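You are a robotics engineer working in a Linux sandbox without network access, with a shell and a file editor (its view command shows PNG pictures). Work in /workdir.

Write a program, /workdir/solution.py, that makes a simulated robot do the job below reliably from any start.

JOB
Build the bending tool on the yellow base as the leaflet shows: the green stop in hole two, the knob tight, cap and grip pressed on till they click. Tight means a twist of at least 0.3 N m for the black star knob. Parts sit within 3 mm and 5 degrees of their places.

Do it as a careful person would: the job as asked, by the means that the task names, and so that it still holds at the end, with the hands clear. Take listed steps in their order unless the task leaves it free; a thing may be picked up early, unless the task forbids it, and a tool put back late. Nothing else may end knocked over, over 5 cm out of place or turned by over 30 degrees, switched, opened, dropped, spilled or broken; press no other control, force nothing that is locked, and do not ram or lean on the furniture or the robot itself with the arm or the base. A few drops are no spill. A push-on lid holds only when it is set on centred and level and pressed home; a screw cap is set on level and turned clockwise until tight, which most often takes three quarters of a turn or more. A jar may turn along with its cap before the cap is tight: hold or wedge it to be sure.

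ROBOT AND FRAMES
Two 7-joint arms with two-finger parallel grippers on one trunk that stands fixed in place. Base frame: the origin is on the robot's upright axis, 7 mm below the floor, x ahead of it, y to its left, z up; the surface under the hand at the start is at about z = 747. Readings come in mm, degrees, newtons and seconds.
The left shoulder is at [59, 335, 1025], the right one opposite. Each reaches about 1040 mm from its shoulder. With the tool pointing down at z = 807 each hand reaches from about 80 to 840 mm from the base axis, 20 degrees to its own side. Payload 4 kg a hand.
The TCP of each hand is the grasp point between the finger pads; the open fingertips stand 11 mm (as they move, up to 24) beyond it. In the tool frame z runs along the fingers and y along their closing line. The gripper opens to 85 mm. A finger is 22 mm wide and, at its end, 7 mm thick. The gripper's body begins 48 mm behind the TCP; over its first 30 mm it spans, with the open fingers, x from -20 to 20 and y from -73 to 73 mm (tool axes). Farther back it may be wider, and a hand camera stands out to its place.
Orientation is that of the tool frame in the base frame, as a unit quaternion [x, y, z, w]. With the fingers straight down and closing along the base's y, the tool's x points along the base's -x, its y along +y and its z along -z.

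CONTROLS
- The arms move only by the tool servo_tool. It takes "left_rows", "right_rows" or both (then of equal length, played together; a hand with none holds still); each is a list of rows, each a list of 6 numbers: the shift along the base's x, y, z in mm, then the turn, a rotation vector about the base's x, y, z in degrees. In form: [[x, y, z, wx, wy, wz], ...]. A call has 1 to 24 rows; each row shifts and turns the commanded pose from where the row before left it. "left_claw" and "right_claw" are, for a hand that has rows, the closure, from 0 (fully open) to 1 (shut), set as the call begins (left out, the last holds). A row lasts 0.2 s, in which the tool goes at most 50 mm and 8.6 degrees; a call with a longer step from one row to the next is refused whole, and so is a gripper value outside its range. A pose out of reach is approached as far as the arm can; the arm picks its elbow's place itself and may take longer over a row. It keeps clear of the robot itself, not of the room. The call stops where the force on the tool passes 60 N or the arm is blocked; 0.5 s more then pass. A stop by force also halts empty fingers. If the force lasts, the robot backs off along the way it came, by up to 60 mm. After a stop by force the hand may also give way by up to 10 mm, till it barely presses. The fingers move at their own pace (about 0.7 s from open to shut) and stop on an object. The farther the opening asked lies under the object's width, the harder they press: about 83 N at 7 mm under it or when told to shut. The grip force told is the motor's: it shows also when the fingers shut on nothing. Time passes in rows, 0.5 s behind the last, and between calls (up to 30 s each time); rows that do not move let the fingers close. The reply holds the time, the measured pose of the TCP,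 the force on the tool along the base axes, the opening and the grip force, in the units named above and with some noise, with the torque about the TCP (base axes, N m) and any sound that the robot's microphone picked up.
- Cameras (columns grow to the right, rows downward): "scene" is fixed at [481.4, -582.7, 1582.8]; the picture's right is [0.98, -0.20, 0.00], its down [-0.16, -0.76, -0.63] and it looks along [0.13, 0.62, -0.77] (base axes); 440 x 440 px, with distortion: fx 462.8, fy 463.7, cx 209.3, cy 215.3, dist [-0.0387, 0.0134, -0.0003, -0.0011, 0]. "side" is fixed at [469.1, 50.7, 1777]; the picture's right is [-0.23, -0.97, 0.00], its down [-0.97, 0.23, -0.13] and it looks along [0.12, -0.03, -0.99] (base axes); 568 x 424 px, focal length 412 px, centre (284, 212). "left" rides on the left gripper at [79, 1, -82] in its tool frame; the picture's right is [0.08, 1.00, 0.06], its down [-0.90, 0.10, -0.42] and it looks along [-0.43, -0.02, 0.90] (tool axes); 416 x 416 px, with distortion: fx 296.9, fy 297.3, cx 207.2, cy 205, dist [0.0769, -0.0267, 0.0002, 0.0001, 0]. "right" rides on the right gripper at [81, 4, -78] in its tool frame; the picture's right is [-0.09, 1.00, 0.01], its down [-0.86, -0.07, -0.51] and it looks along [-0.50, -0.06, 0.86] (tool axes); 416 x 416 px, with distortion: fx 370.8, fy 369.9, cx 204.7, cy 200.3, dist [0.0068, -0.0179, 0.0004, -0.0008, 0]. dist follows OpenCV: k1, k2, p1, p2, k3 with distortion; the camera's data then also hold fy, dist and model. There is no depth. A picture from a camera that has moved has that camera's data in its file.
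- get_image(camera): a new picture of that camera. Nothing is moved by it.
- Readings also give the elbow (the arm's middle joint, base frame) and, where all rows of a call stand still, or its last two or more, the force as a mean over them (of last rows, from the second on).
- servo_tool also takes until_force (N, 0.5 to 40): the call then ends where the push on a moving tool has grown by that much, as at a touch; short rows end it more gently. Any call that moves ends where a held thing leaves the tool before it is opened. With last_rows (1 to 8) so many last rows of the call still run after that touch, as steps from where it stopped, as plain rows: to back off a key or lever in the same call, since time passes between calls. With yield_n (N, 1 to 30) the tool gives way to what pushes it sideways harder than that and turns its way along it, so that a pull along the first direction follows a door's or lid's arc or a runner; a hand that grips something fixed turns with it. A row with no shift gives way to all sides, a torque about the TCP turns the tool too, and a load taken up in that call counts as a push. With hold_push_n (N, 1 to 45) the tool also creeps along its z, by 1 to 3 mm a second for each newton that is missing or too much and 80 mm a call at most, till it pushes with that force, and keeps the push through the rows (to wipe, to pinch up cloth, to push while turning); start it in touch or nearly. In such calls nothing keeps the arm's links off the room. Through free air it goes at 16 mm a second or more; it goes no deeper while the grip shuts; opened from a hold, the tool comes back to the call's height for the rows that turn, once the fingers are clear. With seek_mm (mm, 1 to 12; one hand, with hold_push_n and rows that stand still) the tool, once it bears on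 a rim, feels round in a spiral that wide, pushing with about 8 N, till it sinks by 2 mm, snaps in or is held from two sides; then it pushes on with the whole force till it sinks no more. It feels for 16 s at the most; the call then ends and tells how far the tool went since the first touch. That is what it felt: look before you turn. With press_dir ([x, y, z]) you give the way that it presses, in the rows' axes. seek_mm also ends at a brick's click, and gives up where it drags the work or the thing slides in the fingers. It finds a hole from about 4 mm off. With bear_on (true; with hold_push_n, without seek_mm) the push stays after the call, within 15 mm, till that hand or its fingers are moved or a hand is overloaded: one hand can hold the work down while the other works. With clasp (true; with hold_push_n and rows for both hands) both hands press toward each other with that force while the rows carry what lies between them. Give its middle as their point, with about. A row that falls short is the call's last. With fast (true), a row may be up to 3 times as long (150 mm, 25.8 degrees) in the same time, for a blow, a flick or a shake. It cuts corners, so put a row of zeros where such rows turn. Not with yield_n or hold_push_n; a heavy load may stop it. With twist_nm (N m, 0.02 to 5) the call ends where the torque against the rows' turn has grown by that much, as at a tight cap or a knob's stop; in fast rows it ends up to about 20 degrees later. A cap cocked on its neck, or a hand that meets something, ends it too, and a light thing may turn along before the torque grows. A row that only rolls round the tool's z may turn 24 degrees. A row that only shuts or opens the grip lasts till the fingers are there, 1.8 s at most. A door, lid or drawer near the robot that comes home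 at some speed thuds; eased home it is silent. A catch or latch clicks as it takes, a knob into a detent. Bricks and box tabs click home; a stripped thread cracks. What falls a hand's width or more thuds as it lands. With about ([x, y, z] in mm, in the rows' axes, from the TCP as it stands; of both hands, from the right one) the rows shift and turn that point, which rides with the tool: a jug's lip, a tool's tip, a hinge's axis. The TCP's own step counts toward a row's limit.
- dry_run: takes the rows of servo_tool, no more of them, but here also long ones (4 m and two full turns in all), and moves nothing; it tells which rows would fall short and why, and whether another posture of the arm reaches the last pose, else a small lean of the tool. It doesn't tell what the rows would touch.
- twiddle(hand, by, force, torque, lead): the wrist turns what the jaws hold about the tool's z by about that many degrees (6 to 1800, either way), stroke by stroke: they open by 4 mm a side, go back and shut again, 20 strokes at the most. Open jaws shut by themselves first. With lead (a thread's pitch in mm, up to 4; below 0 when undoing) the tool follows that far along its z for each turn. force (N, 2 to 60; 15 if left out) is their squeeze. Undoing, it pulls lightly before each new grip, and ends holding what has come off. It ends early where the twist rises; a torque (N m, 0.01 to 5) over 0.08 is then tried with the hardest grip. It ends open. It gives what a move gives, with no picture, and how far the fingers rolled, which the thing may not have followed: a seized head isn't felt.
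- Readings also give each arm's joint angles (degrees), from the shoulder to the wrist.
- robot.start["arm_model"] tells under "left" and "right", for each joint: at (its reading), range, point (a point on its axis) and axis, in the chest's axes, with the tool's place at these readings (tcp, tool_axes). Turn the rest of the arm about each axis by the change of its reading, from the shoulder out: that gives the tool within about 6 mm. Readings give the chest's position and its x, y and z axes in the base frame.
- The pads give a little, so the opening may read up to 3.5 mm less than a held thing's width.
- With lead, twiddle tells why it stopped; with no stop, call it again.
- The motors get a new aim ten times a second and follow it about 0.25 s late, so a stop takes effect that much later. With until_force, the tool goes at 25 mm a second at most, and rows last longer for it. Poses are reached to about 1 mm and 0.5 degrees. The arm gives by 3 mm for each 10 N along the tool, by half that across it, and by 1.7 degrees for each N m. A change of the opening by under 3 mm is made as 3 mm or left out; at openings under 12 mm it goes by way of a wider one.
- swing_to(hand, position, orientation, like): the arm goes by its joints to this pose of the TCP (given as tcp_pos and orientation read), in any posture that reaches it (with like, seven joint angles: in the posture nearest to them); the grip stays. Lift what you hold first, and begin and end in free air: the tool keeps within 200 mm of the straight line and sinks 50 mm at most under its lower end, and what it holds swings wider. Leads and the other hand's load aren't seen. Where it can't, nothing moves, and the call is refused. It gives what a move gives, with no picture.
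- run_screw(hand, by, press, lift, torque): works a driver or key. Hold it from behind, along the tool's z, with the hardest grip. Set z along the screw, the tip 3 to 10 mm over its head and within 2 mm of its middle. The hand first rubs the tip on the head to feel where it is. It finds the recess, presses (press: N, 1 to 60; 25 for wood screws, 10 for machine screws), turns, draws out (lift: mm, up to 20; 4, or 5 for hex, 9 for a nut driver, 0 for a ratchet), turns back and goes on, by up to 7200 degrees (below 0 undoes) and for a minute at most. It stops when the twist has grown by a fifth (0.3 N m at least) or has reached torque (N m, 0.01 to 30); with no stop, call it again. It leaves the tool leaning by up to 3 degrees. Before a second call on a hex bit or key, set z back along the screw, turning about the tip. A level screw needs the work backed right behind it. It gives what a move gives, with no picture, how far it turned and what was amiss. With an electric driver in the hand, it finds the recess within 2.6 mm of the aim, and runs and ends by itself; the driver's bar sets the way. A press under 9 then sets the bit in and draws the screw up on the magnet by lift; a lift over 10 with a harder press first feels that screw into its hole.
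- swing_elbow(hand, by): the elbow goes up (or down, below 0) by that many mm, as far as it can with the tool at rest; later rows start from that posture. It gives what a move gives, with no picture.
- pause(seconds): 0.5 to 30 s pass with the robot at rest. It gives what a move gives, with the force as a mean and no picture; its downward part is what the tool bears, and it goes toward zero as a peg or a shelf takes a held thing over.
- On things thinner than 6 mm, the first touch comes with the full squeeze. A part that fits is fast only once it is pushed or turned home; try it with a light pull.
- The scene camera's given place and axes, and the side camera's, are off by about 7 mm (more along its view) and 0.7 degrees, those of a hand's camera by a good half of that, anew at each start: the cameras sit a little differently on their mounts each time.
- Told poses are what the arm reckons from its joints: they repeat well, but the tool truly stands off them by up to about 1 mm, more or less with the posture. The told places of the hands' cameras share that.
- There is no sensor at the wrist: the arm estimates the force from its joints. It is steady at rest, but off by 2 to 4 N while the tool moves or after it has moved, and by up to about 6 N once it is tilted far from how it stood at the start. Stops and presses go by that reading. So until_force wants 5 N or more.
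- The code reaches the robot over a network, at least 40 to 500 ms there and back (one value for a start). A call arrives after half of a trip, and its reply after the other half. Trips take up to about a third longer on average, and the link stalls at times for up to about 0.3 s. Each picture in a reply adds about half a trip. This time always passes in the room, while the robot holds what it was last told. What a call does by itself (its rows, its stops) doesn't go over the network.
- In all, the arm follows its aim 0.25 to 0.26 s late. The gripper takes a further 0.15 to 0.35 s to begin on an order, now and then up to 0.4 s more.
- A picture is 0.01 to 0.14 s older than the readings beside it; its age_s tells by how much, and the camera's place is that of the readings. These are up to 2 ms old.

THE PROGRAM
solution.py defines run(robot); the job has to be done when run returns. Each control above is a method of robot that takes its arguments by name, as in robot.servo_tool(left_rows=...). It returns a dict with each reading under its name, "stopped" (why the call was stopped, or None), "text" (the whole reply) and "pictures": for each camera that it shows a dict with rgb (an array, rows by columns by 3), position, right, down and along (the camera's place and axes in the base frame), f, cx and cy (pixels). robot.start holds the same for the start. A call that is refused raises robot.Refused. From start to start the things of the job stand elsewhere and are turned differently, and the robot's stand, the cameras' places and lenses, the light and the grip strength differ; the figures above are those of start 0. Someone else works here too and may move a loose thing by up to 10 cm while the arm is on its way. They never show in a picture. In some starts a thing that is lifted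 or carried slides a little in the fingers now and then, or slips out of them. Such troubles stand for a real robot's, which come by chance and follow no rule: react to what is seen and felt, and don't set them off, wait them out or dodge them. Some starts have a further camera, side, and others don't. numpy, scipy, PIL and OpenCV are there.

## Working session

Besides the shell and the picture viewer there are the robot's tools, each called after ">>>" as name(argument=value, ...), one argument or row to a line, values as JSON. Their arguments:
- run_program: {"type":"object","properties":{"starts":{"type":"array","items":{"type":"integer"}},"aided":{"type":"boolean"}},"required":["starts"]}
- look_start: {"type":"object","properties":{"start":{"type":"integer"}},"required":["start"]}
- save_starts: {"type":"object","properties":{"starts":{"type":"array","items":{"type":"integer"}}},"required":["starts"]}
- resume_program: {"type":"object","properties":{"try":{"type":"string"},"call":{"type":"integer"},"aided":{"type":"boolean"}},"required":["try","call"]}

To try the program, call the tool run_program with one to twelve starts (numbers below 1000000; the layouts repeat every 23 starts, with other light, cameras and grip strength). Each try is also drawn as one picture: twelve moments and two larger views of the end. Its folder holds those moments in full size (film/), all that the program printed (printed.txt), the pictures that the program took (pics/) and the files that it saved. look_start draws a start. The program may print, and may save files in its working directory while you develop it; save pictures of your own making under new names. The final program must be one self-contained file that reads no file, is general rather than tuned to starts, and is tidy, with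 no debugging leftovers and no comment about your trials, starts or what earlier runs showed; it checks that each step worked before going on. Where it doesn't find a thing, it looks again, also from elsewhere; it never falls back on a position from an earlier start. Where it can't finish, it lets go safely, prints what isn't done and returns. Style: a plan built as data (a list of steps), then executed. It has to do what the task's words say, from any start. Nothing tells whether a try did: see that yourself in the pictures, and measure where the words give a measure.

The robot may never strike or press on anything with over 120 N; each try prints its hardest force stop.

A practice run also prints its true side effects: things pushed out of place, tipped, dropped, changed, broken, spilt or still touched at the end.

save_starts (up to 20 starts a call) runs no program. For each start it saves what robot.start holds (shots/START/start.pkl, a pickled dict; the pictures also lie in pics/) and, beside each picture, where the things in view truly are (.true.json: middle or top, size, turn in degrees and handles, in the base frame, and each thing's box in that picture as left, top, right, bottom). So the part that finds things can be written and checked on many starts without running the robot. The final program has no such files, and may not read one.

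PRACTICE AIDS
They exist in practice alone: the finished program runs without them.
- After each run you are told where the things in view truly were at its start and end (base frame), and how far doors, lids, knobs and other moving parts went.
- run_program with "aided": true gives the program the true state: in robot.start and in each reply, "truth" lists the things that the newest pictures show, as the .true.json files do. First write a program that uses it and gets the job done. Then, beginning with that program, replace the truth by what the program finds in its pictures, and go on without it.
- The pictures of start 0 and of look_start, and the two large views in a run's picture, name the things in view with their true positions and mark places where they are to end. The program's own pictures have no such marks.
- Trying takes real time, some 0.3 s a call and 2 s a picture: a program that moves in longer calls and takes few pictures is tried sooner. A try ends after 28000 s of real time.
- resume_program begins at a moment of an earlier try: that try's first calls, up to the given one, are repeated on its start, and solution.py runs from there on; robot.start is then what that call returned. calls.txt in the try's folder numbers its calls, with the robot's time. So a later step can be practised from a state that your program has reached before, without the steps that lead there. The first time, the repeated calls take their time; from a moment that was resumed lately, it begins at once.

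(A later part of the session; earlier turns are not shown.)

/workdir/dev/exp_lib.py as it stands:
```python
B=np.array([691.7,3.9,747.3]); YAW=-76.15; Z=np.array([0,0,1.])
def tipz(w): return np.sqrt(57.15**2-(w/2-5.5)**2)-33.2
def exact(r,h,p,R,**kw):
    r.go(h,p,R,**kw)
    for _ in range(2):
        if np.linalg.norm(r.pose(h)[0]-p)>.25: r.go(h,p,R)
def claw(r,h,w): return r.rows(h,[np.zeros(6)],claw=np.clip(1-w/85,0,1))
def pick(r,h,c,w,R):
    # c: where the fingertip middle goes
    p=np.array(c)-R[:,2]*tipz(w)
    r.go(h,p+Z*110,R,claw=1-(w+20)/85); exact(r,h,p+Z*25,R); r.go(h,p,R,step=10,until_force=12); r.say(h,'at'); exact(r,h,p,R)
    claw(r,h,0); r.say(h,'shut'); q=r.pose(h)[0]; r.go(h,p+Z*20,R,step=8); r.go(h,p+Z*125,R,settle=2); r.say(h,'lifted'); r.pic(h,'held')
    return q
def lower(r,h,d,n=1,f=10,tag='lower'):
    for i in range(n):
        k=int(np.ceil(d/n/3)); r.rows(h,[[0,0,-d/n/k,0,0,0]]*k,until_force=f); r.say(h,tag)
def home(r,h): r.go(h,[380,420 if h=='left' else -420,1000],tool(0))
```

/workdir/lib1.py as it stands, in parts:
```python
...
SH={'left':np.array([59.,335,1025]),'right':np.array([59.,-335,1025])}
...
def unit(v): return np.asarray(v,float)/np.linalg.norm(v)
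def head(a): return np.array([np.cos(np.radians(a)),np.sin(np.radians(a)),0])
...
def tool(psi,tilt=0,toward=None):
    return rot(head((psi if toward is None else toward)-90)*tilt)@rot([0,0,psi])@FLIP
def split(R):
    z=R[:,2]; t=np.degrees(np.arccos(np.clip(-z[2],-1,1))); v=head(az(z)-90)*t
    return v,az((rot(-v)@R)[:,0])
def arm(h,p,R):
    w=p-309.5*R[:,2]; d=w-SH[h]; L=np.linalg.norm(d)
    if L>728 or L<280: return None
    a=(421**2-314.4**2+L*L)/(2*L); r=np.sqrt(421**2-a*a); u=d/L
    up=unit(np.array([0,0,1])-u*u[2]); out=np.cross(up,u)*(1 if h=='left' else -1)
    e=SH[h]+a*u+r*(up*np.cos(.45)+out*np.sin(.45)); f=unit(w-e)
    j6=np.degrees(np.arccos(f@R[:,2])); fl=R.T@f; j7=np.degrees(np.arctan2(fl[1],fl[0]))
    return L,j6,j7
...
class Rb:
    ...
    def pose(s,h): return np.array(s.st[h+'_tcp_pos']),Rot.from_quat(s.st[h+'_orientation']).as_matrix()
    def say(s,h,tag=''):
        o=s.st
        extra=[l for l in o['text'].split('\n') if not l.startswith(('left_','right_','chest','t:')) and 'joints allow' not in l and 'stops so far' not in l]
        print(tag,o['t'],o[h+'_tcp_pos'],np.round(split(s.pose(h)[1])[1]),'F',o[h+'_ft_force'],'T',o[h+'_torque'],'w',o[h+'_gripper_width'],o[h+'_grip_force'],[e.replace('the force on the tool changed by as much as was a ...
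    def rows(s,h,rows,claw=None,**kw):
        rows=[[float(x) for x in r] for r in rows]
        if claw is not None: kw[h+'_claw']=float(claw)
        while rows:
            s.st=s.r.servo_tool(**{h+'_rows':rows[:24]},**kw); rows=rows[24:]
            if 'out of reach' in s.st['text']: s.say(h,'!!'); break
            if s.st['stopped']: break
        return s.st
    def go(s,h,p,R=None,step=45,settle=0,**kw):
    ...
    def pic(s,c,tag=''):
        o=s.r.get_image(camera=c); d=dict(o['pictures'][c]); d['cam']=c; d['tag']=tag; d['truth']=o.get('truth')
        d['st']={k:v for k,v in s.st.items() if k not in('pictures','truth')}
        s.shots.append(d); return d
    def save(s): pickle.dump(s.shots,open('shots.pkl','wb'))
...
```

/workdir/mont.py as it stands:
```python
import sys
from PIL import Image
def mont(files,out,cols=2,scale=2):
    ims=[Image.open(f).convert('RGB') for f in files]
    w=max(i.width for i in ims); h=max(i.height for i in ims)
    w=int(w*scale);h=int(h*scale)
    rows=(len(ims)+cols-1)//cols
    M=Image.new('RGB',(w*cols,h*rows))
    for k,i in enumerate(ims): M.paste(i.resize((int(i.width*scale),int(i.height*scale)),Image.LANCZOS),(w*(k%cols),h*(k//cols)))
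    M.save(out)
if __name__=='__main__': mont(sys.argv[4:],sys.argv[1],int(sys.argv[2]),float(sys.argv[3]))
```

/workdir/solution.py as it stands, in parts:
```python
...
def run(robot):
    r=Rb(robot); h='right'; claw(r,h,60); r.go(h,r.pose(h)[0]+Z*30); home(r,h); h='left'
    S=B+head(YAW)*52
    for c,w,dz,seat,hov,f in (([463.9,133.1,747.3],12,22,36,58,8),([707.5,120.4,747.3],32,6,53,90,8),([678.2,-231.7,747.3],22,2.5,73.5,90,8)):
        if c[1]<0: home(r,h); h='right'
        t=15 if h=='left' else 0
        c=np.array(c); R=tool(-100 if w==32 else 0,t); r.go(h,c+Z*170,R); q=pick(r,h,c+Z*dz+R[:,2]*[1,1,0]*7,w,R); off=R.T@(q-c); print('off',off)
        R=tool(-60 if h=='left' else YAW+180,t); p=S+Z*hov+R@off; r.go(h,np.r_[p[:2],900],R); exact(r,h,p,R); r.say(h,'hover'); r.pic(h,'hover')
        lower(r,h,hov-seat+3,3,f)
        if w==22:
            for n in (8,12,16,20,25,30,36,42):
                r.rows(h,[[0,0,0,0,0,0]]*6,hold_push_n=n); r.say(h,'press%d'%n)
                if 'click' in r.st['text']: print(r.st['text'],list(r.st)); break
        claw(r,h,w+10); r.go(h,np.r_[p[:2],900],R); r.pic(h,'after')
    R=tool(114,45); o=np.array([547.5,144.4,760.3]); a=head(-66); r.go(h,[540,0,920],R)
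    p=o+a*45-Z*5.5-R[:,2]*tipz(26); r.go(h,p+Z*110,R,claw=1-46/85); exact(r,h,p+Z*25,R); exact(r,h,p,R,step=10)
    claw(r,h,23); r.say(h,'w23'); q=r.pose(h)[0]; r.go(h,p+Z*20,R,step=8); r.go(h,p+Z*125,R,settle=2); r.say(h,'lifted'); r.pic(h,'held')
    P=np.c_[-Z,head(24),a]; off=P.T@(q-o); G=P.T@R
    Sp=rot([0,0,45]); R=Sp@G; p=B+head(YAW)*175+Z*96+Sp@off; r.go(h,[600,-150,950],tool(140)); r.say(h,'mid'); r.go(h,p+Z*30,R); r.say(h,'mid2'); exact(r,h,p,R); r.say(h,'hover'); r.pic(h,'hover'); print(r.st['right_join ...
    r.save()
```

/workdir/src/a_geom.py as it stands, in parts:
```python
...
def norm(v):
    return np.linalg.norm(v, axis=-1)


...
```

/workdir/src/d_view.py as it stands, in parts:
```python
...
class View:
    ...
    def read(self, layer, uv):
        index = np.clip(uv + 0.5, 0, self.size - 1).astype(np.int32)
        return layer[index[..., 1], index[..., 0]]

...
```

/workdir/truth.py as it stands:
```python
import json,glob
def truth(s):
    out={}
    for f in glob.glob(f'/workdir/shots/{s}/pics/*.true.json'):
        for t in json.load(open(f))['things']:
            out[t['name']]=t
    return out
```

View /workdir/runs/013_start0/film.png

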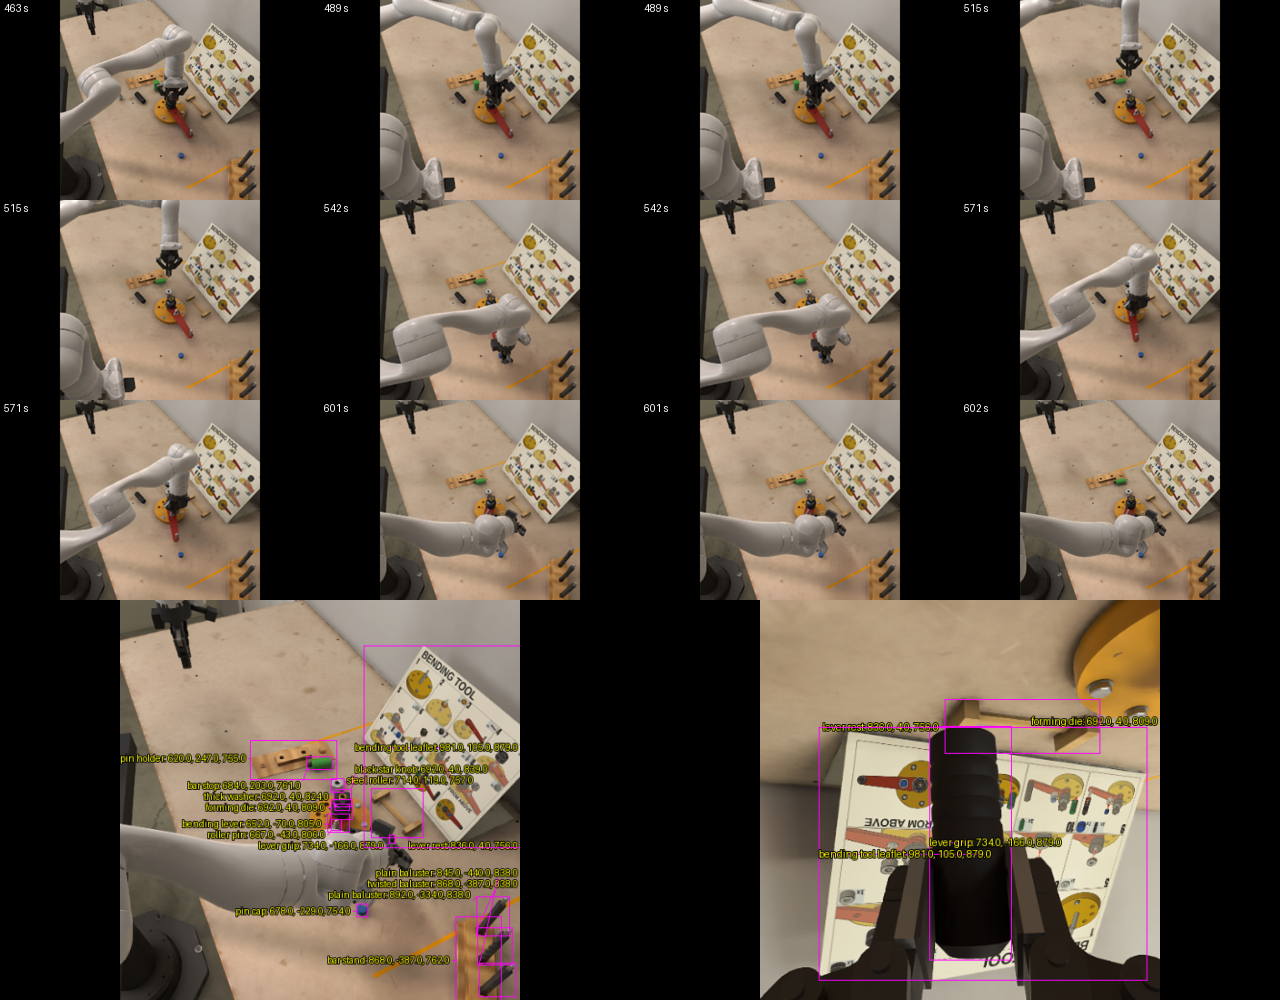

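```bash
cd /workdir && python mont.py pics/m.png 3 1.3 runs/013_start0/pics/353_left.png runs/013_start0/pics/359_left.png runs/013_start0/pics/365_left.png runs/013_start0/pics/378_left.png runs/013_start0/pics/384_left.png runs/013_start0/pics/390_left.png; python - <<'EOF'
import pickle
S=pickle.load(open('/workdir/runs/013_start0/shots.pkl','rb'))
for s in S:
    print(s['tag'],s['st']['t'],[(t['name'],t.get('middle'),t.get('turn')) for t in s['truth'] if t['name'] in('bending lever','roller pin')])
print(S[1]['truth'][0])
EOF
```

```text
held 486.0 [('bending lever', None, None), ('roller pin', None, None)]
hover 491.8 [('bending lever', None, None), ('roller pin', None, None)]
after 499.0 [('bending lever', None, None), ('roller pin', None, None)]
held 514.4 [('bending lever', None, None), ('roller pin', None, None)]
hover 519.2 [('bending lever', None, None), ('roller pin', None, None)]
after 526.9 [('bending lever', None, None), ('roller pin', None, None)]
held 546.1 [('bending lever', None, None), ('roller pin', None, None)]
hover 552.2 [('bending lever', None, None), ('roller pin', None, None)]
after 574.5 [('bending lever', None, None), ('roller pin', None, None)]
held 587.7 [('bending lever', None, None), ('roller pin', None, None)]
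hover 601.5 [('bending lever', None, None), ('roller pin', None, None)]
{'name': 'bar stop', 'centre': [656.0, 155.0, 781.0], 'size': [28.0, 28.0, 68.0], 'yaw': 162.0, 'tilt': 0, 'foot_top_z': [747.0, 815.0]}
```

View /workdir/pics/m.png

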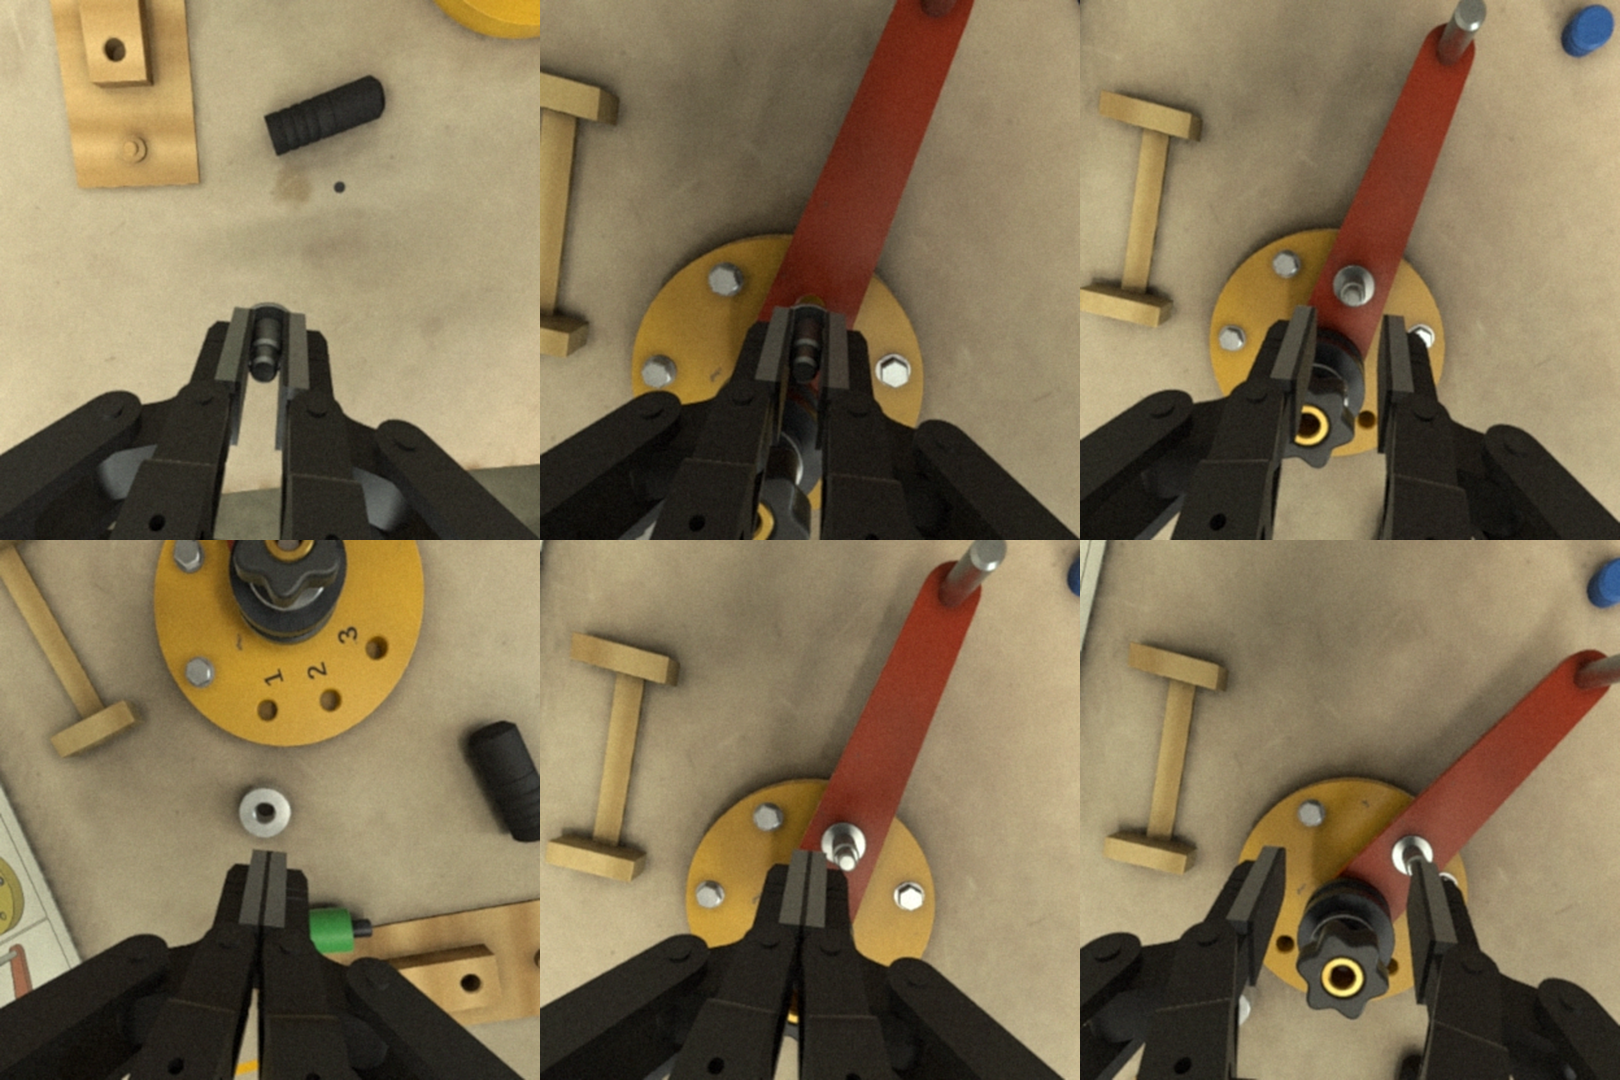

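```bash
cd /workdir && grep -n " 49[89]\.\| 500\." runs/013_start0/calls.txt; sed -n '/^def run/,$p' solution.py > /tmp/run.py; sed -i 's/(\[463.9,133.1,747.3\],12,22,36,58,8),//; s/tool(-100 if w==32/tool(-34 if w==32/; s/h=.right.; claw(r,h,60); r.go(h,r.pose(h)\[0\]+Z\*30); home(r,h); //' /tmp/run.py; sed -i 's/claw=1-(w+20)\/85/claw=1-(w+12)\/85/' dev/exp_lib.py; cat lib1.py dev/exp_lib.py /tmp/run.py > solution.py; head -8 /tmp/run.py
```

```text
314:314 499.0 s servo_tool
315:315 499.1 s get_image
def run(robot):
    r=Rb(robot); h='left'
    S=B+head(YAW)*52
    for c,w,dz,seat,hov,f in (([707.5,120.4,747.3],32,6,53,90,8),([678.2,-231.7,747.3],22,2.5,73.5,90,8)):
        if c[1]<0: home(r,h); h='right'
        t=15 if h=='left' else 0
        c=np.array(c); R=tool(-34 if w==32 else 0,t); r.go(h,c+Z*170,R); q=pick(r,h,c+Z*dz+R[:,2]*[1,1,0]*7,w,R); off=R.T@(q-c); print('off',off)
        R=tool(-60 if h=='left' else YAW+180,t); p=S+Z*hov+R@off; r.go(h,np.r_[p[:2],900],R); exact(r,h,p,R); r.say(h,'hover'); r.pic(h,'hover')
```

>>> resume_program(
  try="013_start0",
  call=314,
  aided=true,
)

```text
start 0: the program ran to its end; ended at 607 s after 78 calls; force stops 0; side effects: bn grip is still touched; picture: runs/014_start0/film.png
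truly, at the start (base frame, mm): bar stop middle [656.0, 155.0, 781.0], turned 162.0 degrees; thrust ring middle [707.0, 258.0, 759.0], turned -24.0 degrees; bending lever middle [536.0, -74.0, 772.0], turned 124.0 degrees; forming die middle [841.0, -236.0, 759.0], turned 95.0 degrees; thick washer middle [533.0, 235.0, 758.0], turned 81.0 degrees; roller pin middle [464.0, 133.0, 770.0], turned -91.0 degrees; steel roller middle [707.0, 120.0, 757.0], turned -69.0 degrees; black star knob middle [737.0, -292.0, 759.0], turned -63.0 degrees; pin cap middle [678.0, -232.0, 754.0], turned -154.0 degrees; lever grip middle [562.0, 111.0, 760.0], turned -66.0 degrees; pin holder middle [620.0, 247.0, 755.0], turned -82.0 degrees
truly, at the end (base frame, mm): bar stop middle [656.0, 155.0, 781.0], turned 162.0 degrees; bending lever middle [712.0, -77.0, 805.0], turned -76.0 degrees; forming die middle [692.0, 4.0, 809.0], turned 115.0 degrees; thick washer middle [692.0, 4.0, 824.0], turned 54.0 degrees; roller pin middle [704.0, -47.0, 806.0], turned -151.0 degrees; steel roller middle [705.0, -47.0, 810.0], turned -95.0 degrees; black star knob middle [692.0, 4.0, 839.0], turned -39.0 degrees; pin cap middle [705.0, -47.0, 828.0], turned -50.0 degrees; lever grip middle [734.0, -165.0, 880.0], turned -129.0 degrees; plain baluster middle [892.0, -334.0, 838.0], turned -24.0 degrees; lever rest middle [836.0, 4.0, 756.0], turned -69.0 degrees; twisted baluster middle [868.0, -387.0, 838.0], turned -24.0 degrees; bar stand middle [868.0, -387.0, 762.0], turned -24.0 degrees; plain baluster middle [845.0, -440.0, 838.0], turned -24.0 degrees; bending tool leaflet middle [981.0, 105.0, 879.0], turned -76.0 degrees; pin holder middle [620.0, 247.0, 755.0], turned -82.0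 degrees
 82.7 []
off [  2.42317836  -0.11151806 -28.44197198]
hover 518.6 [702.8, -42.3, 865.3] -60.0 F [0.7, -1.0, -1.1] T [0.09, 0.07, -0.01] w 32.1 82.9 []
lower 520.5 [702.3, -42.5, 851.6] -60.0 F [0.6, 0.3, -0.8] T [-0.04, 0.24, 0.01] w 32.1 82.7 []
lower 522.1 [702.3, -42.1, 838.4] -60.0 F [0.4, -1.1, -2.2] T [-0.01, 0.14, -0.02] w 32.1 82.8 []
lower 523.8 [702.4, -42.8, 829.0] -60.0 F [-0.8, 1.3, 4.0] T [-0.12, 0.36, -0.01] w 32.1 83.0 []
at 538.5 [677.4, -230.7, 773.7] -0.0 F [-1.8, 0.5, -0.5] T [-0.07, -0.2, 0.01] w 34.4 0.1 []
shut 542.6 [678.8, -232.2, 773.5] 0.0 F [-0.6, 0.5, 1.2] T [-0.2, -0.1, -0.12] w 22.0 82.4 []
lifted 545.7 [678.0, -231.6, 899.0] 0.0 F [-0.9, -0.2, 0.2] T [0.07, -0.01, -0.15] w 22.0 83.2 []
off [  0.6   0.5 -26.2]
hover 553.5 [704.7, -46.3, 862.6] 104.0 F [-1.7, 0.8, -0.2] T [-0.11, -0.27, 0.12] w 22.0 82.6 []
lower 554.9 [705.0, -46.6, 856.4] 104.0 F [-1.2, 0.0, 1.1] T [-0.14, -0.07, 0.05] w 22.0 82.8 []
lower 556.2 [704.8, -46.4, 850.1] 104.0 F [-1.4, 0.1, 0.1] T [-0.27, -0.07, 0.0] w 22.0 82.2 []
lower 557.4 [704.7, -46.4, 848.6] 104.0 F [-3.3, -1.5, 8.0] T [-0.01, -0.09, -0.02] w 22.0 83.3 []
press8 559.3 [704.8, -46.4, 848.6] 104.0 F [-3.3, -1.5, 7.9] T [-0.04, -0.09, -0.03] w 22.0 82.8 []
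press12 561.1 [704.7, -46.4, 848.5] 104.0 F [-3.5, -2.1, 12.5] T [-0.05, -0.05, -0.02] w 22.0 82.7 []
press16 563.0 [704.8, -46.4, 848.5] 104.0 F [-4.8, -2.7, 16.2] T [-0.08, 0.01, -0.03] w 22.0 82.4 []
press20 564.8 [704.9, -46.4, 848.4] 104.0 F [-6.1, -3.2, 19.8] T [-0.13, 0.03, -0.02] w 22.0 82.2 []
press25 566.7 [705.0, -46.3, 848.3] 104.0 F [-7.9, -4.1, 24.8] T [-0.15, 0.07, -0.03] w 22.0 82.8 []
press30 568.5 [705.5, -46.0, 848.3] 104.0 F [-9.6, -4.7, 29.7] T [-0.22, 0.07, -0.03] w 22.0 82.3 []
press36 570.4 [705.1, -46.2, 847.3] 104.0 F [-12.1, -5.9, 35.5] T [-0.28, 0.1, -0.05] w 22.0 82.9 ['heard: snap']
press42 572.2 [705.1, -46.2, 847.3] 104.0 F [-14.0, -7.0, 41.6] T [-0.29, 0.17, -0.04] w 22.0 82.7 []
w23 588.7 [573.2, 87.1, 771.7] 114.0 F [-1.6, -2.4, -1.9] T [0.34, -0.02, -0.31] w 23.2 9.0 []
lifted 591.9 [572.2, 88.5, 895.9] 114.0 F [-2.1, -2.0, -2.9] T [0.53, -0.12, -0.32] w 23.2 9.1 []
mid 594.6 [600.9, -150.7, 950.3] 140.0 F [-1.2, -0.5, -0.9] T [-0.01, -0.15, -0.1] w 23.2 8.7 []
mid2 603.1 [726.8, -171.3, 935.6] -135.0 F [-0.5, -0.1, -0.5] T [-0.31, -0.18, -0.1] w 23.2 8.6 []
hover 606.3 [725.4, -173.5, 906.1] -135.0 F [-0.7, 0.3, -1.0] T [-0.16, -0.33, -0.09] w 26.0 16.2 []
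[-16.7, 45.5, -28.2, 90.5, -39.2, 18.4, -98.3]
```

```bash
cd /workdir && tail -2 runs/014_start0/calls.txt; cat lib1.py dev/exp_lib.py > solution.py && cat >> solution.py <<'EOF'
def run(robot):
    r=Rb(robot); h='right'
    lower(r,h,20,2,8); claw(r,h,0); r.say(h,'shut'); lower(r,h,30,3,8)
    for n in (8,12,16,20,25,30,36,42):
        r.rows(h,[[0,0,0,0,0,0]]*6,hold_push_n=n,press_dir=[0,0,-1]); r.say(h,'press%d'%n)
        if 'heard' in r.st['text']: print(list(r.st),r.st.get('heard')); break
    r.pic(h,'pressed')
    r.rows(h,[[0,0,0,0,0,0]]*2); r.say(h,'still')
    r.rows(h,[[0,0,0,0,0,0]]*6,hold_push_n=1,press_dir=[0,0,-1]); r.say(h,'eased')
    claw(r,h,44); r.say(h,'open'); p,R=r.pose(h); r.go(h,p+Z*60,R); r.pic(h,'after'); r.go(h,[560,-250,980],tool(140)); home(r,h)
    h='left'; c=np.array([656,155,747.3]); R=tool(0); r.go(h,c+Z*200,R); q=pick(r,h,c+Z*40,28,R); off=R.T@(q-c)
    R=tool(-66); p=B+head(YAW+190)*55+Z*26+R@off; r.go(h,np.r_[p[:2],930],R); exact(r,h,p,R); r.say(h,'hover'); r.pic(h,'hover')
    lower(r,h,24,4,8)
    for n in (8,16,25):
        r.rows(h,[[0,0,0,0,0,0]]*6,hold_push_n=n,press_dir=[0,0,-1]); r.say(h,'press%d'%n)
    claw(r,h,44); r.say(h,'open'); p,R=r.pose(h); r.go(h,p+Z*100,R); r.pic(h,'after');home(r,h)
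    for s in r.shots: print(s['tag'],[(t['name'],t['centre'],t['yaw'],t['tilt'],t['foot_top_z']) for t in s['truth'] if t['name'] in('bending lever','lever grip','bar stop')])
    r.save()
EOF
```

```text
391 606.3 s servo_tool
392 606.4 s get_image
```

>>> resume_program(
  try="014_start0",
  call=391,
  aided=true,
)

```text
start 0: the program ran to its end; ended at 684 s after 53 calls; force stops 0; side effects: none; picture: runs/015_start0/film.png
truly, at the start (base frame, mm): bar stop middle [656.0, 155.0, 781.0], turned 162.0 degrees; thrust ring middle [707.0, 258.0, 759.0], turned -24.0 degrees; bending lever middle [536.0, -74.0, 772.0], turned 124.0 degrees; forming die middle [841.0, -236.0, 759.0], turned 95.0 degrees; thick washer middle [533.0, 235.0, 758.0], turned 81.0 degrees; roller pin middle [464.0, 133.0, 770.0], turned -91.0 degrees; steel roller middle [707.0, 120.0, 757.0], turned -69.0 degrees; black star knob middle [737.0, -292.0, 759.0], turned -63.0 degrees; pin cap middle [678.0, -232.0, 754.0], turned -154.0 degrees; lever grip middle [562.0, 111.0, 760.0], turned -66.0 degrees; pin holder middle [620.0, 247.0, 755.0], turned -82.0 degrees
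truly, at the end (base frame, mm): bar stop middle [670.0, 54.0, 787.0], turned 96.0 degrees; bending lever middle [712.0, -77.0, 805.0], turned -76.0 degrees; forming die middle [691.0, 4.0, 809.0], turned 114.0 degrees; thick washer middle [692.0, 4.0, 824.0], turned 54.0 degrees; steel roller middle [704.0, -47.0, 810.0], turned -95.0 degrees; black star knob middle [692.0, 4.0, 839.0], turned -39.0 degrees; pin cap middle [704.0, -47.0, 828.0], turned -51.0 degrees; lever grip middle [734.0, -167.0, 830.0], turned -129.0 degrees; pin holder middle [620.0, 247.0, 755.0], turned -82.0 degrees
', 'heard', 'truth', 'pictures'] snap
still 629.5 [727.1, -175.5, 855.6] -135.0 F [-7.0, -6.9, 34.7] T [0.14, 0.38, 0.01] w 26.0 75.8 []
eased 631.3 [726.2, -174.9, 857.1] -135.0 F [1.1, -3.1, 1.7] T [-0.04, -0.21, -0.09] w 26.0 76.0 []
open 632.5 [725.0, -173.6, 856.9] -135.0 F [-0.3, -0.5, -0.3] T [-0.26, -0.17, -0.14] w 44.0 0.8 []
at 655.2 [656.1, 155.0, 810.5] 0.0 F [0.4, -0.3, -1.3] T [0.1, 0.13, -0.1] w 41.6 0.1 []
shut 659.2 [656.2, 155.3, 810.9] -0.0 F [0.7, 1.2, -1.0] T [-0.22, 0.2, 0.07] w 28.0 82.5 []
lifted 662.0 [655.8, 155.0, 936.3] 0.0 F [0.2, -0.5, -4.2] T [-0.04, 0.13, -0.12] w 28.0 82.9 []
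hover 667.6 [669.1, 54.1, 836.7] -66.0 F [0.5, 0.0, -2.7] T [-0.09, 0.14, -0.03] w 28.0 82.6 []
lower 668.9 [669.1, 53.8, 830.6] -66.0 F [1.0, 0.6, -1.1] T [-0.16, 0.18, -0.05] w 28.0 82.5 []
lower 670.0 [669.5, 54.0, 824.6] -66.0 F [0.3, -0.7, -1.6] T [0.1, 0.18, 0.0] w 28.0 81.9 []
lower 671.0 [669.3, 54.1, 818.7] -66.0 F [0.7, -0.3, -2.1] T [-0.02, 0.18, -0.1] w 28.0 82.9 []
lower 672.1 [669.7, 54.0, 816.7] -66.0 F [-0.8, 1.4, 3.1] T [-0.04, 0.29, 0.08] w 28.0 82.3 []
press8 673.9 [669.7, 54.0, 816.7] -66.0 F [-1.4, 1.2, 5.0] T [0.05, 0.27, 0.06] w 28.0 82.9 []
press16 675.8 [669.6, 54.0, 816.7] -66.0 F [-5.1, 3.6, 14.4] T [0.14, 0.44, 0.06] w 28.0 82.7 []
press25 677.6 [669.6, 54.0, 816.7] -66.0 F [-8.6, 5.2, 22.6] T [-0.05, 0.55, -0.02] w 28.0 82.4 []
open 679.7 [669.9, 54.1, 816.8] -66.0 F [-0.7, 0.2, 0.7] T [-0.13, -0.01, -0.02] w 44.4 0.1 []
pressed [('bar stop', [656.0, 155.0, 781.0], 162.0, 0, [747.0, 815.0]), ('bending lever', [712.0, -77.0, 804.0], -76.0, 1, [771.0, 838.0]), ('lever grip', [735.0, -167.0, 830.0], -129.0, 1, [794.0, 866.0])]
after [('bar stop', [656.0, 155.0, 781.0], 162.0, 0, [747.0, 815.0]), ('bending lever', [712.0, -77.0, 805.0], -76.0, 1, [772.0, 837.0]), ('lever grip', [734.0, -167.0, 830.0], -129.0, 1, [794.0, 866.0])]
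held [('bar stop', [656.0, 155.0, 906.0], 162.0, 0, [872.0, 940.0]), ('bending lever', [712.0, -77.0, 805.0], -76.0, 1, [772.0, 837.0]), ('lever grip', [734.0, -167.0, 830.0], -129.0, 1, [794.0, 866.0])]
hover [('bar stop', [669.0, 54.0, 807.0], 96.0, 0, [773.0, 841.0]), ('bending lever', [712.0, -77.0, 805.0], -76.0, 1, [772.0, 837.0]), ('lever grip', [734.0, -167.0, 830.0], -129.0, 1, [794.0, 866.0])]
after [('bar stop', [670.0, 54.0, 787.0], 96.0, 0, [753.0, 821.0]), ('bending lever', [712.0, -77.0, 805.0], -76.0, 1, [772.0, 837.0]), ('lever grip', [734.0, -167.0, 830.0], -129.0, 1, [794.0, 866.0])]
```

```bash
cd /workdir && head -c 2500 runs/015_start0/printed.txt
```

```text
lower 608.2 [724.6, -173.3, 896.1] -135.0 F [-1.3, 0.4, -0.5] T [-0.24, -0.39, -0.02] w 26.0 16.0 []
lower 609.6 [725.7, -174.4, 887.2] -135.0 F [0.9, -2.0, 0.8] T [-0.42, -0.41, -0.04] w 26.0 16.4 []
shut 610.9 [725.1, -174.6, 885.8] -134.0 F [0.7, -3.2, 0.1] T [-0.41, -0.24, 0.02] w 26.0 75.8 []
lower 612.3 [725.2, -174.6, 875.8] -134.0 F [-0.8, -1.7, 0.8] T [-0.6, -0.31, -0.05] w 26.0 75.3 []
lower 613.8 [725.6, -174.7, 866.9] -135.0 F [-0.8, -2.2, 2.8] T [-0.5, -0.24, -0.1] w 26.0 76.2 []
lower 615.2 [725.6, -174.9, 857.5] -135.0 F [-1.2, -3.5, 3.9] T [-0.36, -0.26, -0.11] w 26.0 75.2 []
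press8 617.1 [725.6, -175.0, 857.4] -134.0 F [-1.3, -3.1, 7.4] T [-0.31, -0.2, -0.1] w 26.0 74.9 []
press12 618.9 [725.7, -175.0, 857.2] -134.0 F [-2.5, -3.8, 11.1] T [-0.26, -0.19, -0.09] w 26.0 75.2 []
press16 620.8 [725.9, -175.0, 857.1] -134.0 F [-3.6, -4.1, 15.3] T [-0.24, -0.12, -0.09] w 26.0 74.7 []
press20 622.6 [726.3, -174.9, 857.0] -135.0 F [-5.0, -4.7, 19.6] T [-0.21, -0.06, -0.08] w 26.0 75.2 []
press25 624.5 [726.6, -174.9, 856.9] -134.0 F [-6.6, -5.2, 24.7] T [-0.18, 0.04, -0.06] w 26.0 75.3 []
press30 626.3 [726.7, -174.9, 856.7] -135.0 F [-6.9, -5.7, 29.9] T [-0.11, 0.13, -0.07] w 26.0 75.0 []
press36 628.2 [727.0, -175.5, 855.6] -135.0 F [-7.2, -7.0, 34.9] T [0.15, 0.4, 0.01] w 26.0 75.7 ['heard: snap']
['stopped', 'text', 't', 'left_tcp_pos', 'left_orientation', 'left_ft_force', 'left_mean force', 'left_torque', 'left_gripper_width', 'left_grip_force', 'left_joint angles', 'left_elbow', 'right_tcp_pos', 'right_orientation', 'right_ft_force', 'right_mean force', 'right_torque', 'right_gripper_width', 'right_grip_force', 'right_joint angles', 'right_elbow', "right joints allow a turn about the tool's z of", 'chest position', 'chest axes', 'heard', 'truth', 'pictures'] snap
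still 629.5 [727.1, -175.5, 855.6] -135.0 F [-7.0, -6.9, 34.7] T [0.14, 0.38, 0.01] w 26.0 75.8 []
eased 631.3 [726.2, -174.9, 857.1] -135.0 F [1.1, -3.1, 1.7] T [-0.04, -0.21, -0.09] w 26.0 76.0 []
open 632.5 [725.0, -173.6, 856.9] -135.0 F [-0.3, -0.5, -0.3] T [-0.26, -0.17, -0.14] w 44.0 0.8 []
at 655.2 [656.1, 155.0, 810.5] 0.0 F [0.4, -0.3, -1.3] T [0.1, 0.13, -0.1] w 41.6 0.1 []
shut 659.2 [656.2, 155.3, 810.9] -0.0 F [0.7, 1.2, -1.0] T [-0.22, 0.2, 0.07] w 28.0 82.5 []
lifted 662.0 [655.8, 155.0, 936.3] 0.0 F [0.2, -0.5, -4.2] T [-0.04, 0.13, -0.12] w 28.0 82.9 []
hover 667.6 [669.1, 54.1, 836.7] -66.0 F [0.5, 0.0, -2.7] T [-0.09, 0.14, -0.03] w 28.0 82.6 []
lower 668.9 [669.1
```

View /workdir/runs/015_start0/film.png

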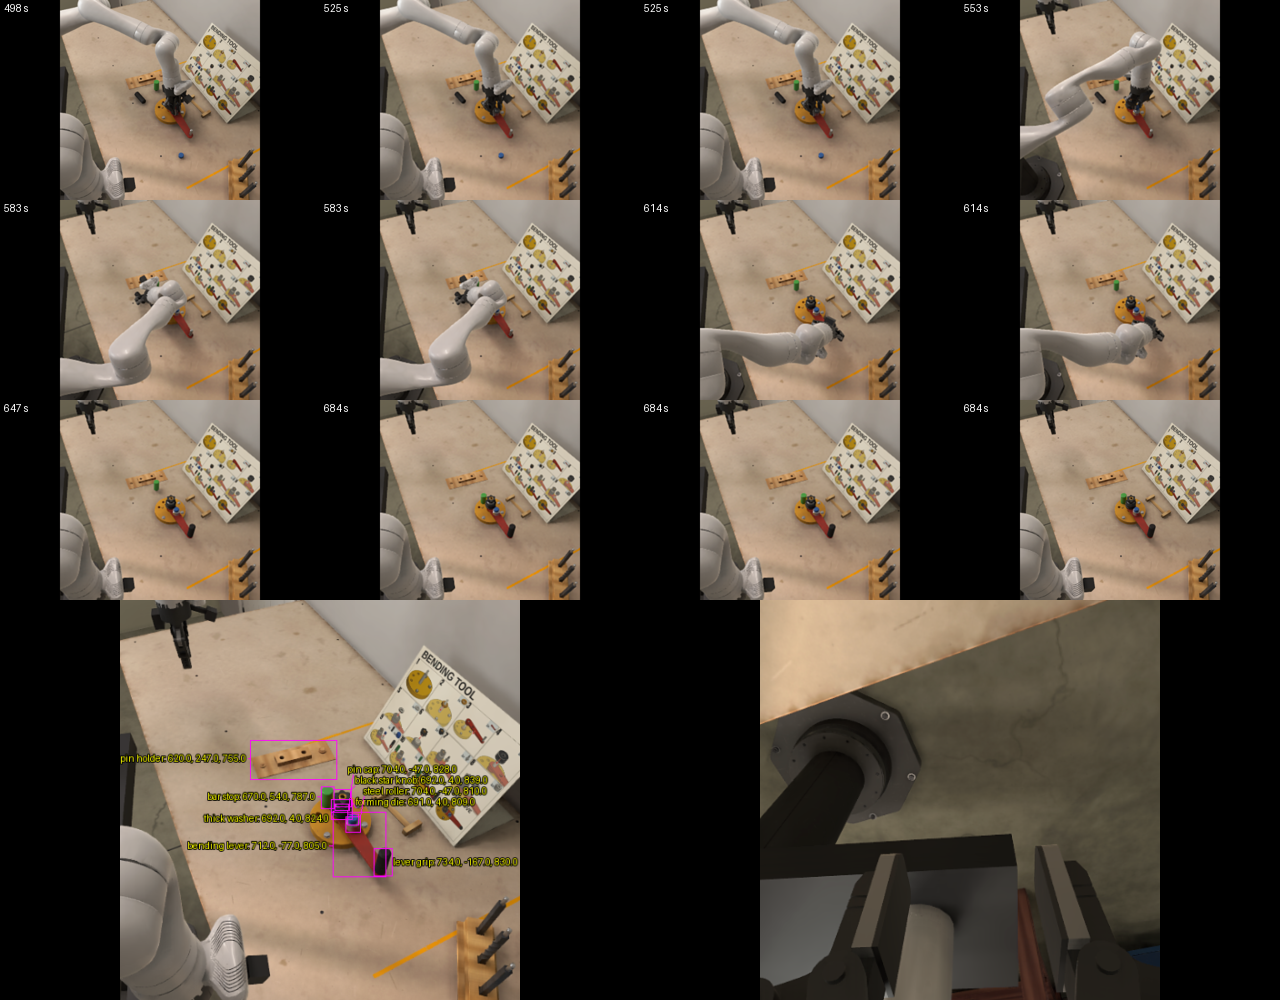

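```bash
cd /workdir
python - <<'EOF'
import pickle,glob,numpy as np
from truth import truth
st=pickle.load(open('shots/0/start.pkl','rb'))
print([k for k in st]); 
for h in('left','right'): print([(j['range']) for j in st['arm_model'][h]['joints']] if 'joints' in st['arm_model'][h] else st['arm_model'][h])
names={}
for d in glob.glob('shots/*'):
    for n,t in truth(d.split('/')[1]).items(): names.setdefault(n,[]).append(t['size'])
for n,v in names.items(): print(n,len(v),np.min(v,0),np.max(v,0))
EOF
nproc; free -g | head -2
```

```text
['stopped', 'text', 't', 'left_tcp_pos', 'left_orientation', 'left_ft_force', 'left_torque', 'left_gripper_width', 'left_grip_force', 'left_joint angles', 'left_elbow', 'right_tcp_pos', 'right_orientation', 'right_ft_force', 'right_torque', 'right_gripper_width', 'right_grip_force', 'right_joint angles', 'right_elbow', 'chest position', 'chest axes', 'pictures', 'arm_model']
{'at': [-8.65, 21.77, -31.23, 83.44, 11.4, 77.92, 156.94], 'range': [[-175.0, 175.0], [-126.0, 126.0], [-175.0, 175.0], [2.0, 145.0], [-175.0, 175.0], [-117.0, 117.0], [-175.0, 175.0]], 'point': [[60.0, 330.0, -128.4], [59.2, 335.3, 0.0], [135.4, 353.3, 195.4], [210.3, 359.2, 392.0], [395.5, 273.3, 349.7], [490.7, 232.4, 327.5], [490.8, 232.4, 160.1]], 'axis': [[0.0, 0.0, -1.0], [-0.1503, 0.9886, 0.0], [0.3667, 0.0557, 0.9287], [0.3475, 0.9178, -0.1923], [0.8993, -0.3842, -0.209], [0.3931, 0.9195, 0.001], [0.0008, 0.0007, -1.0]], 'slides': [False, False, False, False, False, False, False], 'tcp': [490.9, 232.5, 18.0], 'tool_axes': [[-1.0, 0.0015, -0.0008], [0.0015, 1.0, 0.0007], [0.0008, 0.0007, -1.0]]}
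{'at': [-13.36, 17.31, -50.37, 80.83, 13.28, 87.95, 143.79], 'range': [[-175.0, 175.0], [-126.0, 126.0], [-175.0, 175.0], [2.0, 145.0], [-175.0, 175.0], [-117.0, 117.0], [-175.0, 175.0]], 'point': [[60.0, -330.0, -128.4], [58.8, -335.2, 0.0], [118.2, -355.9, 200.8], [175.5, -365.3, 403.2], [340.0, -237.3, 397.3], [425.4, -174.7, 393.5], [425.4, -174.5, 226.1]], 'axis': [[0.0, 0.0, 1.0], [0.2311, 0.9729, 0.0], [-0.2895, 0.0688, -0.9547], [-0.568, 0.7905, 0.2292], [-0.8067, -0.5899, 0.0352], [-0.5903, 0.8072, -0.0003], [-0.0007, -0.0001, 1.0]], 'slides': [False, False, False, False, False, False, False], 'tcp': [425.5, -174.5, 84.0], 'tool_axes': [[-1.0, 0.0005, -0.0007], [0.0005, 1.0, 0.0001], [0.0007, 0.0001, -1.0]]}
bar stop 33 [26. 26. 63.] [30. 30. 72.]
thrust ring 33 [33. 33.  7.] [38. 38.  8.]
bending lever 33 [194.  41.  57.] [221.  46.  65.]
forming die 33 [46. 46. 22.] [53. 53. 25.]
thick washer 33 [31. 31.  6.] [36. 36.  6.]
roller pin 33 [20. 20. 43.] [23. 23. 50.]
steel roller 33 [30. 30. 18.] [34. 34. 21.]
black star knob 33 [39. 34. 22.] [44. 39. 25.]
pin cap 33 [20. 20. 13.] [23. 23. 15.]
lever grip 33 [24. 24. 67.] [27. 27. 76.]
pin holder 30 [ 78. 207.  16.] [ 89. 237.  18.]
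plain baluster 27 [ 12.  12. 172.] [ 12.  12. 172.]
twisted baluster 23 [ 15.  15. 172.] [ 15.  15. 172.]
bar stand 16 [ 76. 170.  30.] [ 76. 170.  30.]
lever rest 11 [124.  48.  17.] [132.  51.  18.]
2
               total        used        free      shared  buff/cache   available
Mem:               3           0           3           0           0           3
```

```bash
cd /workdir && cat > /tmp/a.py <<'EOF'
exec(open('lib1.py').read())
import glob
np.set_printoptions(precision=0,suppress=True,linewidth=200)
n=0
for f in sorted(glob.glob('runs/*/shots.pkl')):
    for s in pickle.load(open(f,'rb')):
        h=s['cam']
        if h not in SH or 'st' not in s: continue
        st=s['st']; p=np.array(st[h+'_tcp_pos']); R=Rot.from_quat(st[h+'_orientation']).as_matrix()
        a=arm(h,p,R); n+=1
        w=p-309.5*R[:,2]; u=unit(w-SH[h]); up=unit(np.array([0,0,1])-u*u[2]); out=np.cross(up,u)*(1 if h=='left' else -1); e=np.array(st[h+'_elbow'])-SH[h]
        if n%4==0: print(f[5:8],h,p,np.round(split(R)[1]),np.round(np.linalg.norm(split(R)[0])),np.array(a),np.array(st[h+'_joint angles']),'swivel',round(np.degrees(np.arctan2(e@out,e@up))))
EOF
python /tmp/a.py
```

```text
007 left [874. 134. 919.] -163.0 31.0 [ 722.   69. -133.] [ 18.  68. -14.  23.  33.  66. 136.] swivel 16
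007 left [687. 244. 855.] 25.0 4.0 [631.  67.  51.] [ 10.  51.   2.  63.  -0.  63. -32.] swivel -1
007 left [512. 220. 854.] 24.0 3.0 [472.  51.  71.] [ 19.  32.   7. 102.  -3.  43. -36.] swivel -3
007 left [442. 118. 858.] 25.0 4.0 [449.  50.  89.] [ 43.  30.  18. 108. -10.  42. -45.] swivel -8
007 left [542.  97. 856.] 24.0 4.0 [541.  58.  77.] [ 38.  40.  19.  88. -13.  52. -41.] swivel -12
007 left [632. 138. 858.] 24.0 4.0 [607.  65.  64.] [ 28.  48.  18.  71. -13.  61. -35.] swivel -12
007 left [648.  20. 908.] 118.0 22.0 [590.  46. 157.] [  38.   44.   28.   76.  -40.   51. -115.] swivel -19
007 right [614. -35. 900.] -154.0 21.0 [545.  44. 145.] [  1.  48. -53.  85.  57.  51. 136.] swivel 39
007 right [479. -90. 892.] -154.0 21.0 [406.  36. 122.] [ -5.  33. -53. 114.  59.  37. 121.] swivel 28
007 right [ 621. -234.  864.] -138.0 24.0 [465.  35. 159.] [  29.   35.   26.  104.  -29.   22. -123.] swivel -14
007 right [ 598. -345.  847.] 25.0 69.0 [ 295.   61. -145.] [-38.  57. -19. 135.  37. -66.  26.] swivel 18
007 right [ 700. -282.  846.] 13.0 68.0 [ 370.   57. -156.] [-10.  54.  -7. 122.  19. -62.   2.] swivel 7
008 right [ 406. -122. 1146.] -83.0 61.0 [444.  66. -69.] [-25.  11. -17. 107. -58.  83. -56.] swivel 4
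008 left [692.   4. 897.] -25.0 0.0 None [ 27.  75.  -6.   2.   6. 103.  -2.] swivel 40
009 right [707. -60. 894.] -76.0 0.0 [ 728.   96. -104.] [ 24.  68.  10.  19.  -9.  94. -97.] swivel -5
009 left [532. 236. 902.] 0.0 0.0 [517.  61.  35.] [  6.  32.  -7.  92.   4.  56. -15.] swivel 5
009 right [692.   3. 878.] 117.0 0.0 None [ 26.  72. -13.  12.  12.  96.  88.] swivel 19
012 left [682. -31. 888.] -70.0 1.0 None [ 30.  76. -17.   1.  17. 102.  40.] swivel 61
012 left [698.  -8. 885.] -81.0 1.0 None [ 28.  76.  -8.   2.   8. 101.  53.] swivel 53
012 right [572.  88. 896.] 114.0 45.0 [647.  67.  98.] [ -2.  73. -68.  57.  20.  66.  77.] swivel 64
013 left [701. -42. 897.] -60.0 15.0 [695.  70. -25.] [ 18.  62. -30.  39.  19.  70.  25.] swivel 28
013 right [ 678. -232.  899.] -0.0 1.0 [654.  77. -23.] [ -5.  55. -37.  55.  31.  78. -25.] swivel 32
013 right [ 726. -174.  905.] -135.0 45.0 [ 521.   16. -114.] [ -17.   46.  -29.   90.  -38.   18. -100.] swivel 21
014 right [ 678. -232.  899.] 0.0 0.0 [654.  77. -23.] [ -5.  55. -37.  54.  30.  78. -25.] swivel 32
014 right [ 725. -174.  906.] -135.0 45.0 [ 521.   16. -113.] [-17.  46. -28.  90. -39.  18. -98.] swivel 21
015 left [669.  54. 837.] -66.0 0.0 [684.  78. -30.] [ 16.  63. -27.  44.  25.  77.  31.] swivel 26
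```

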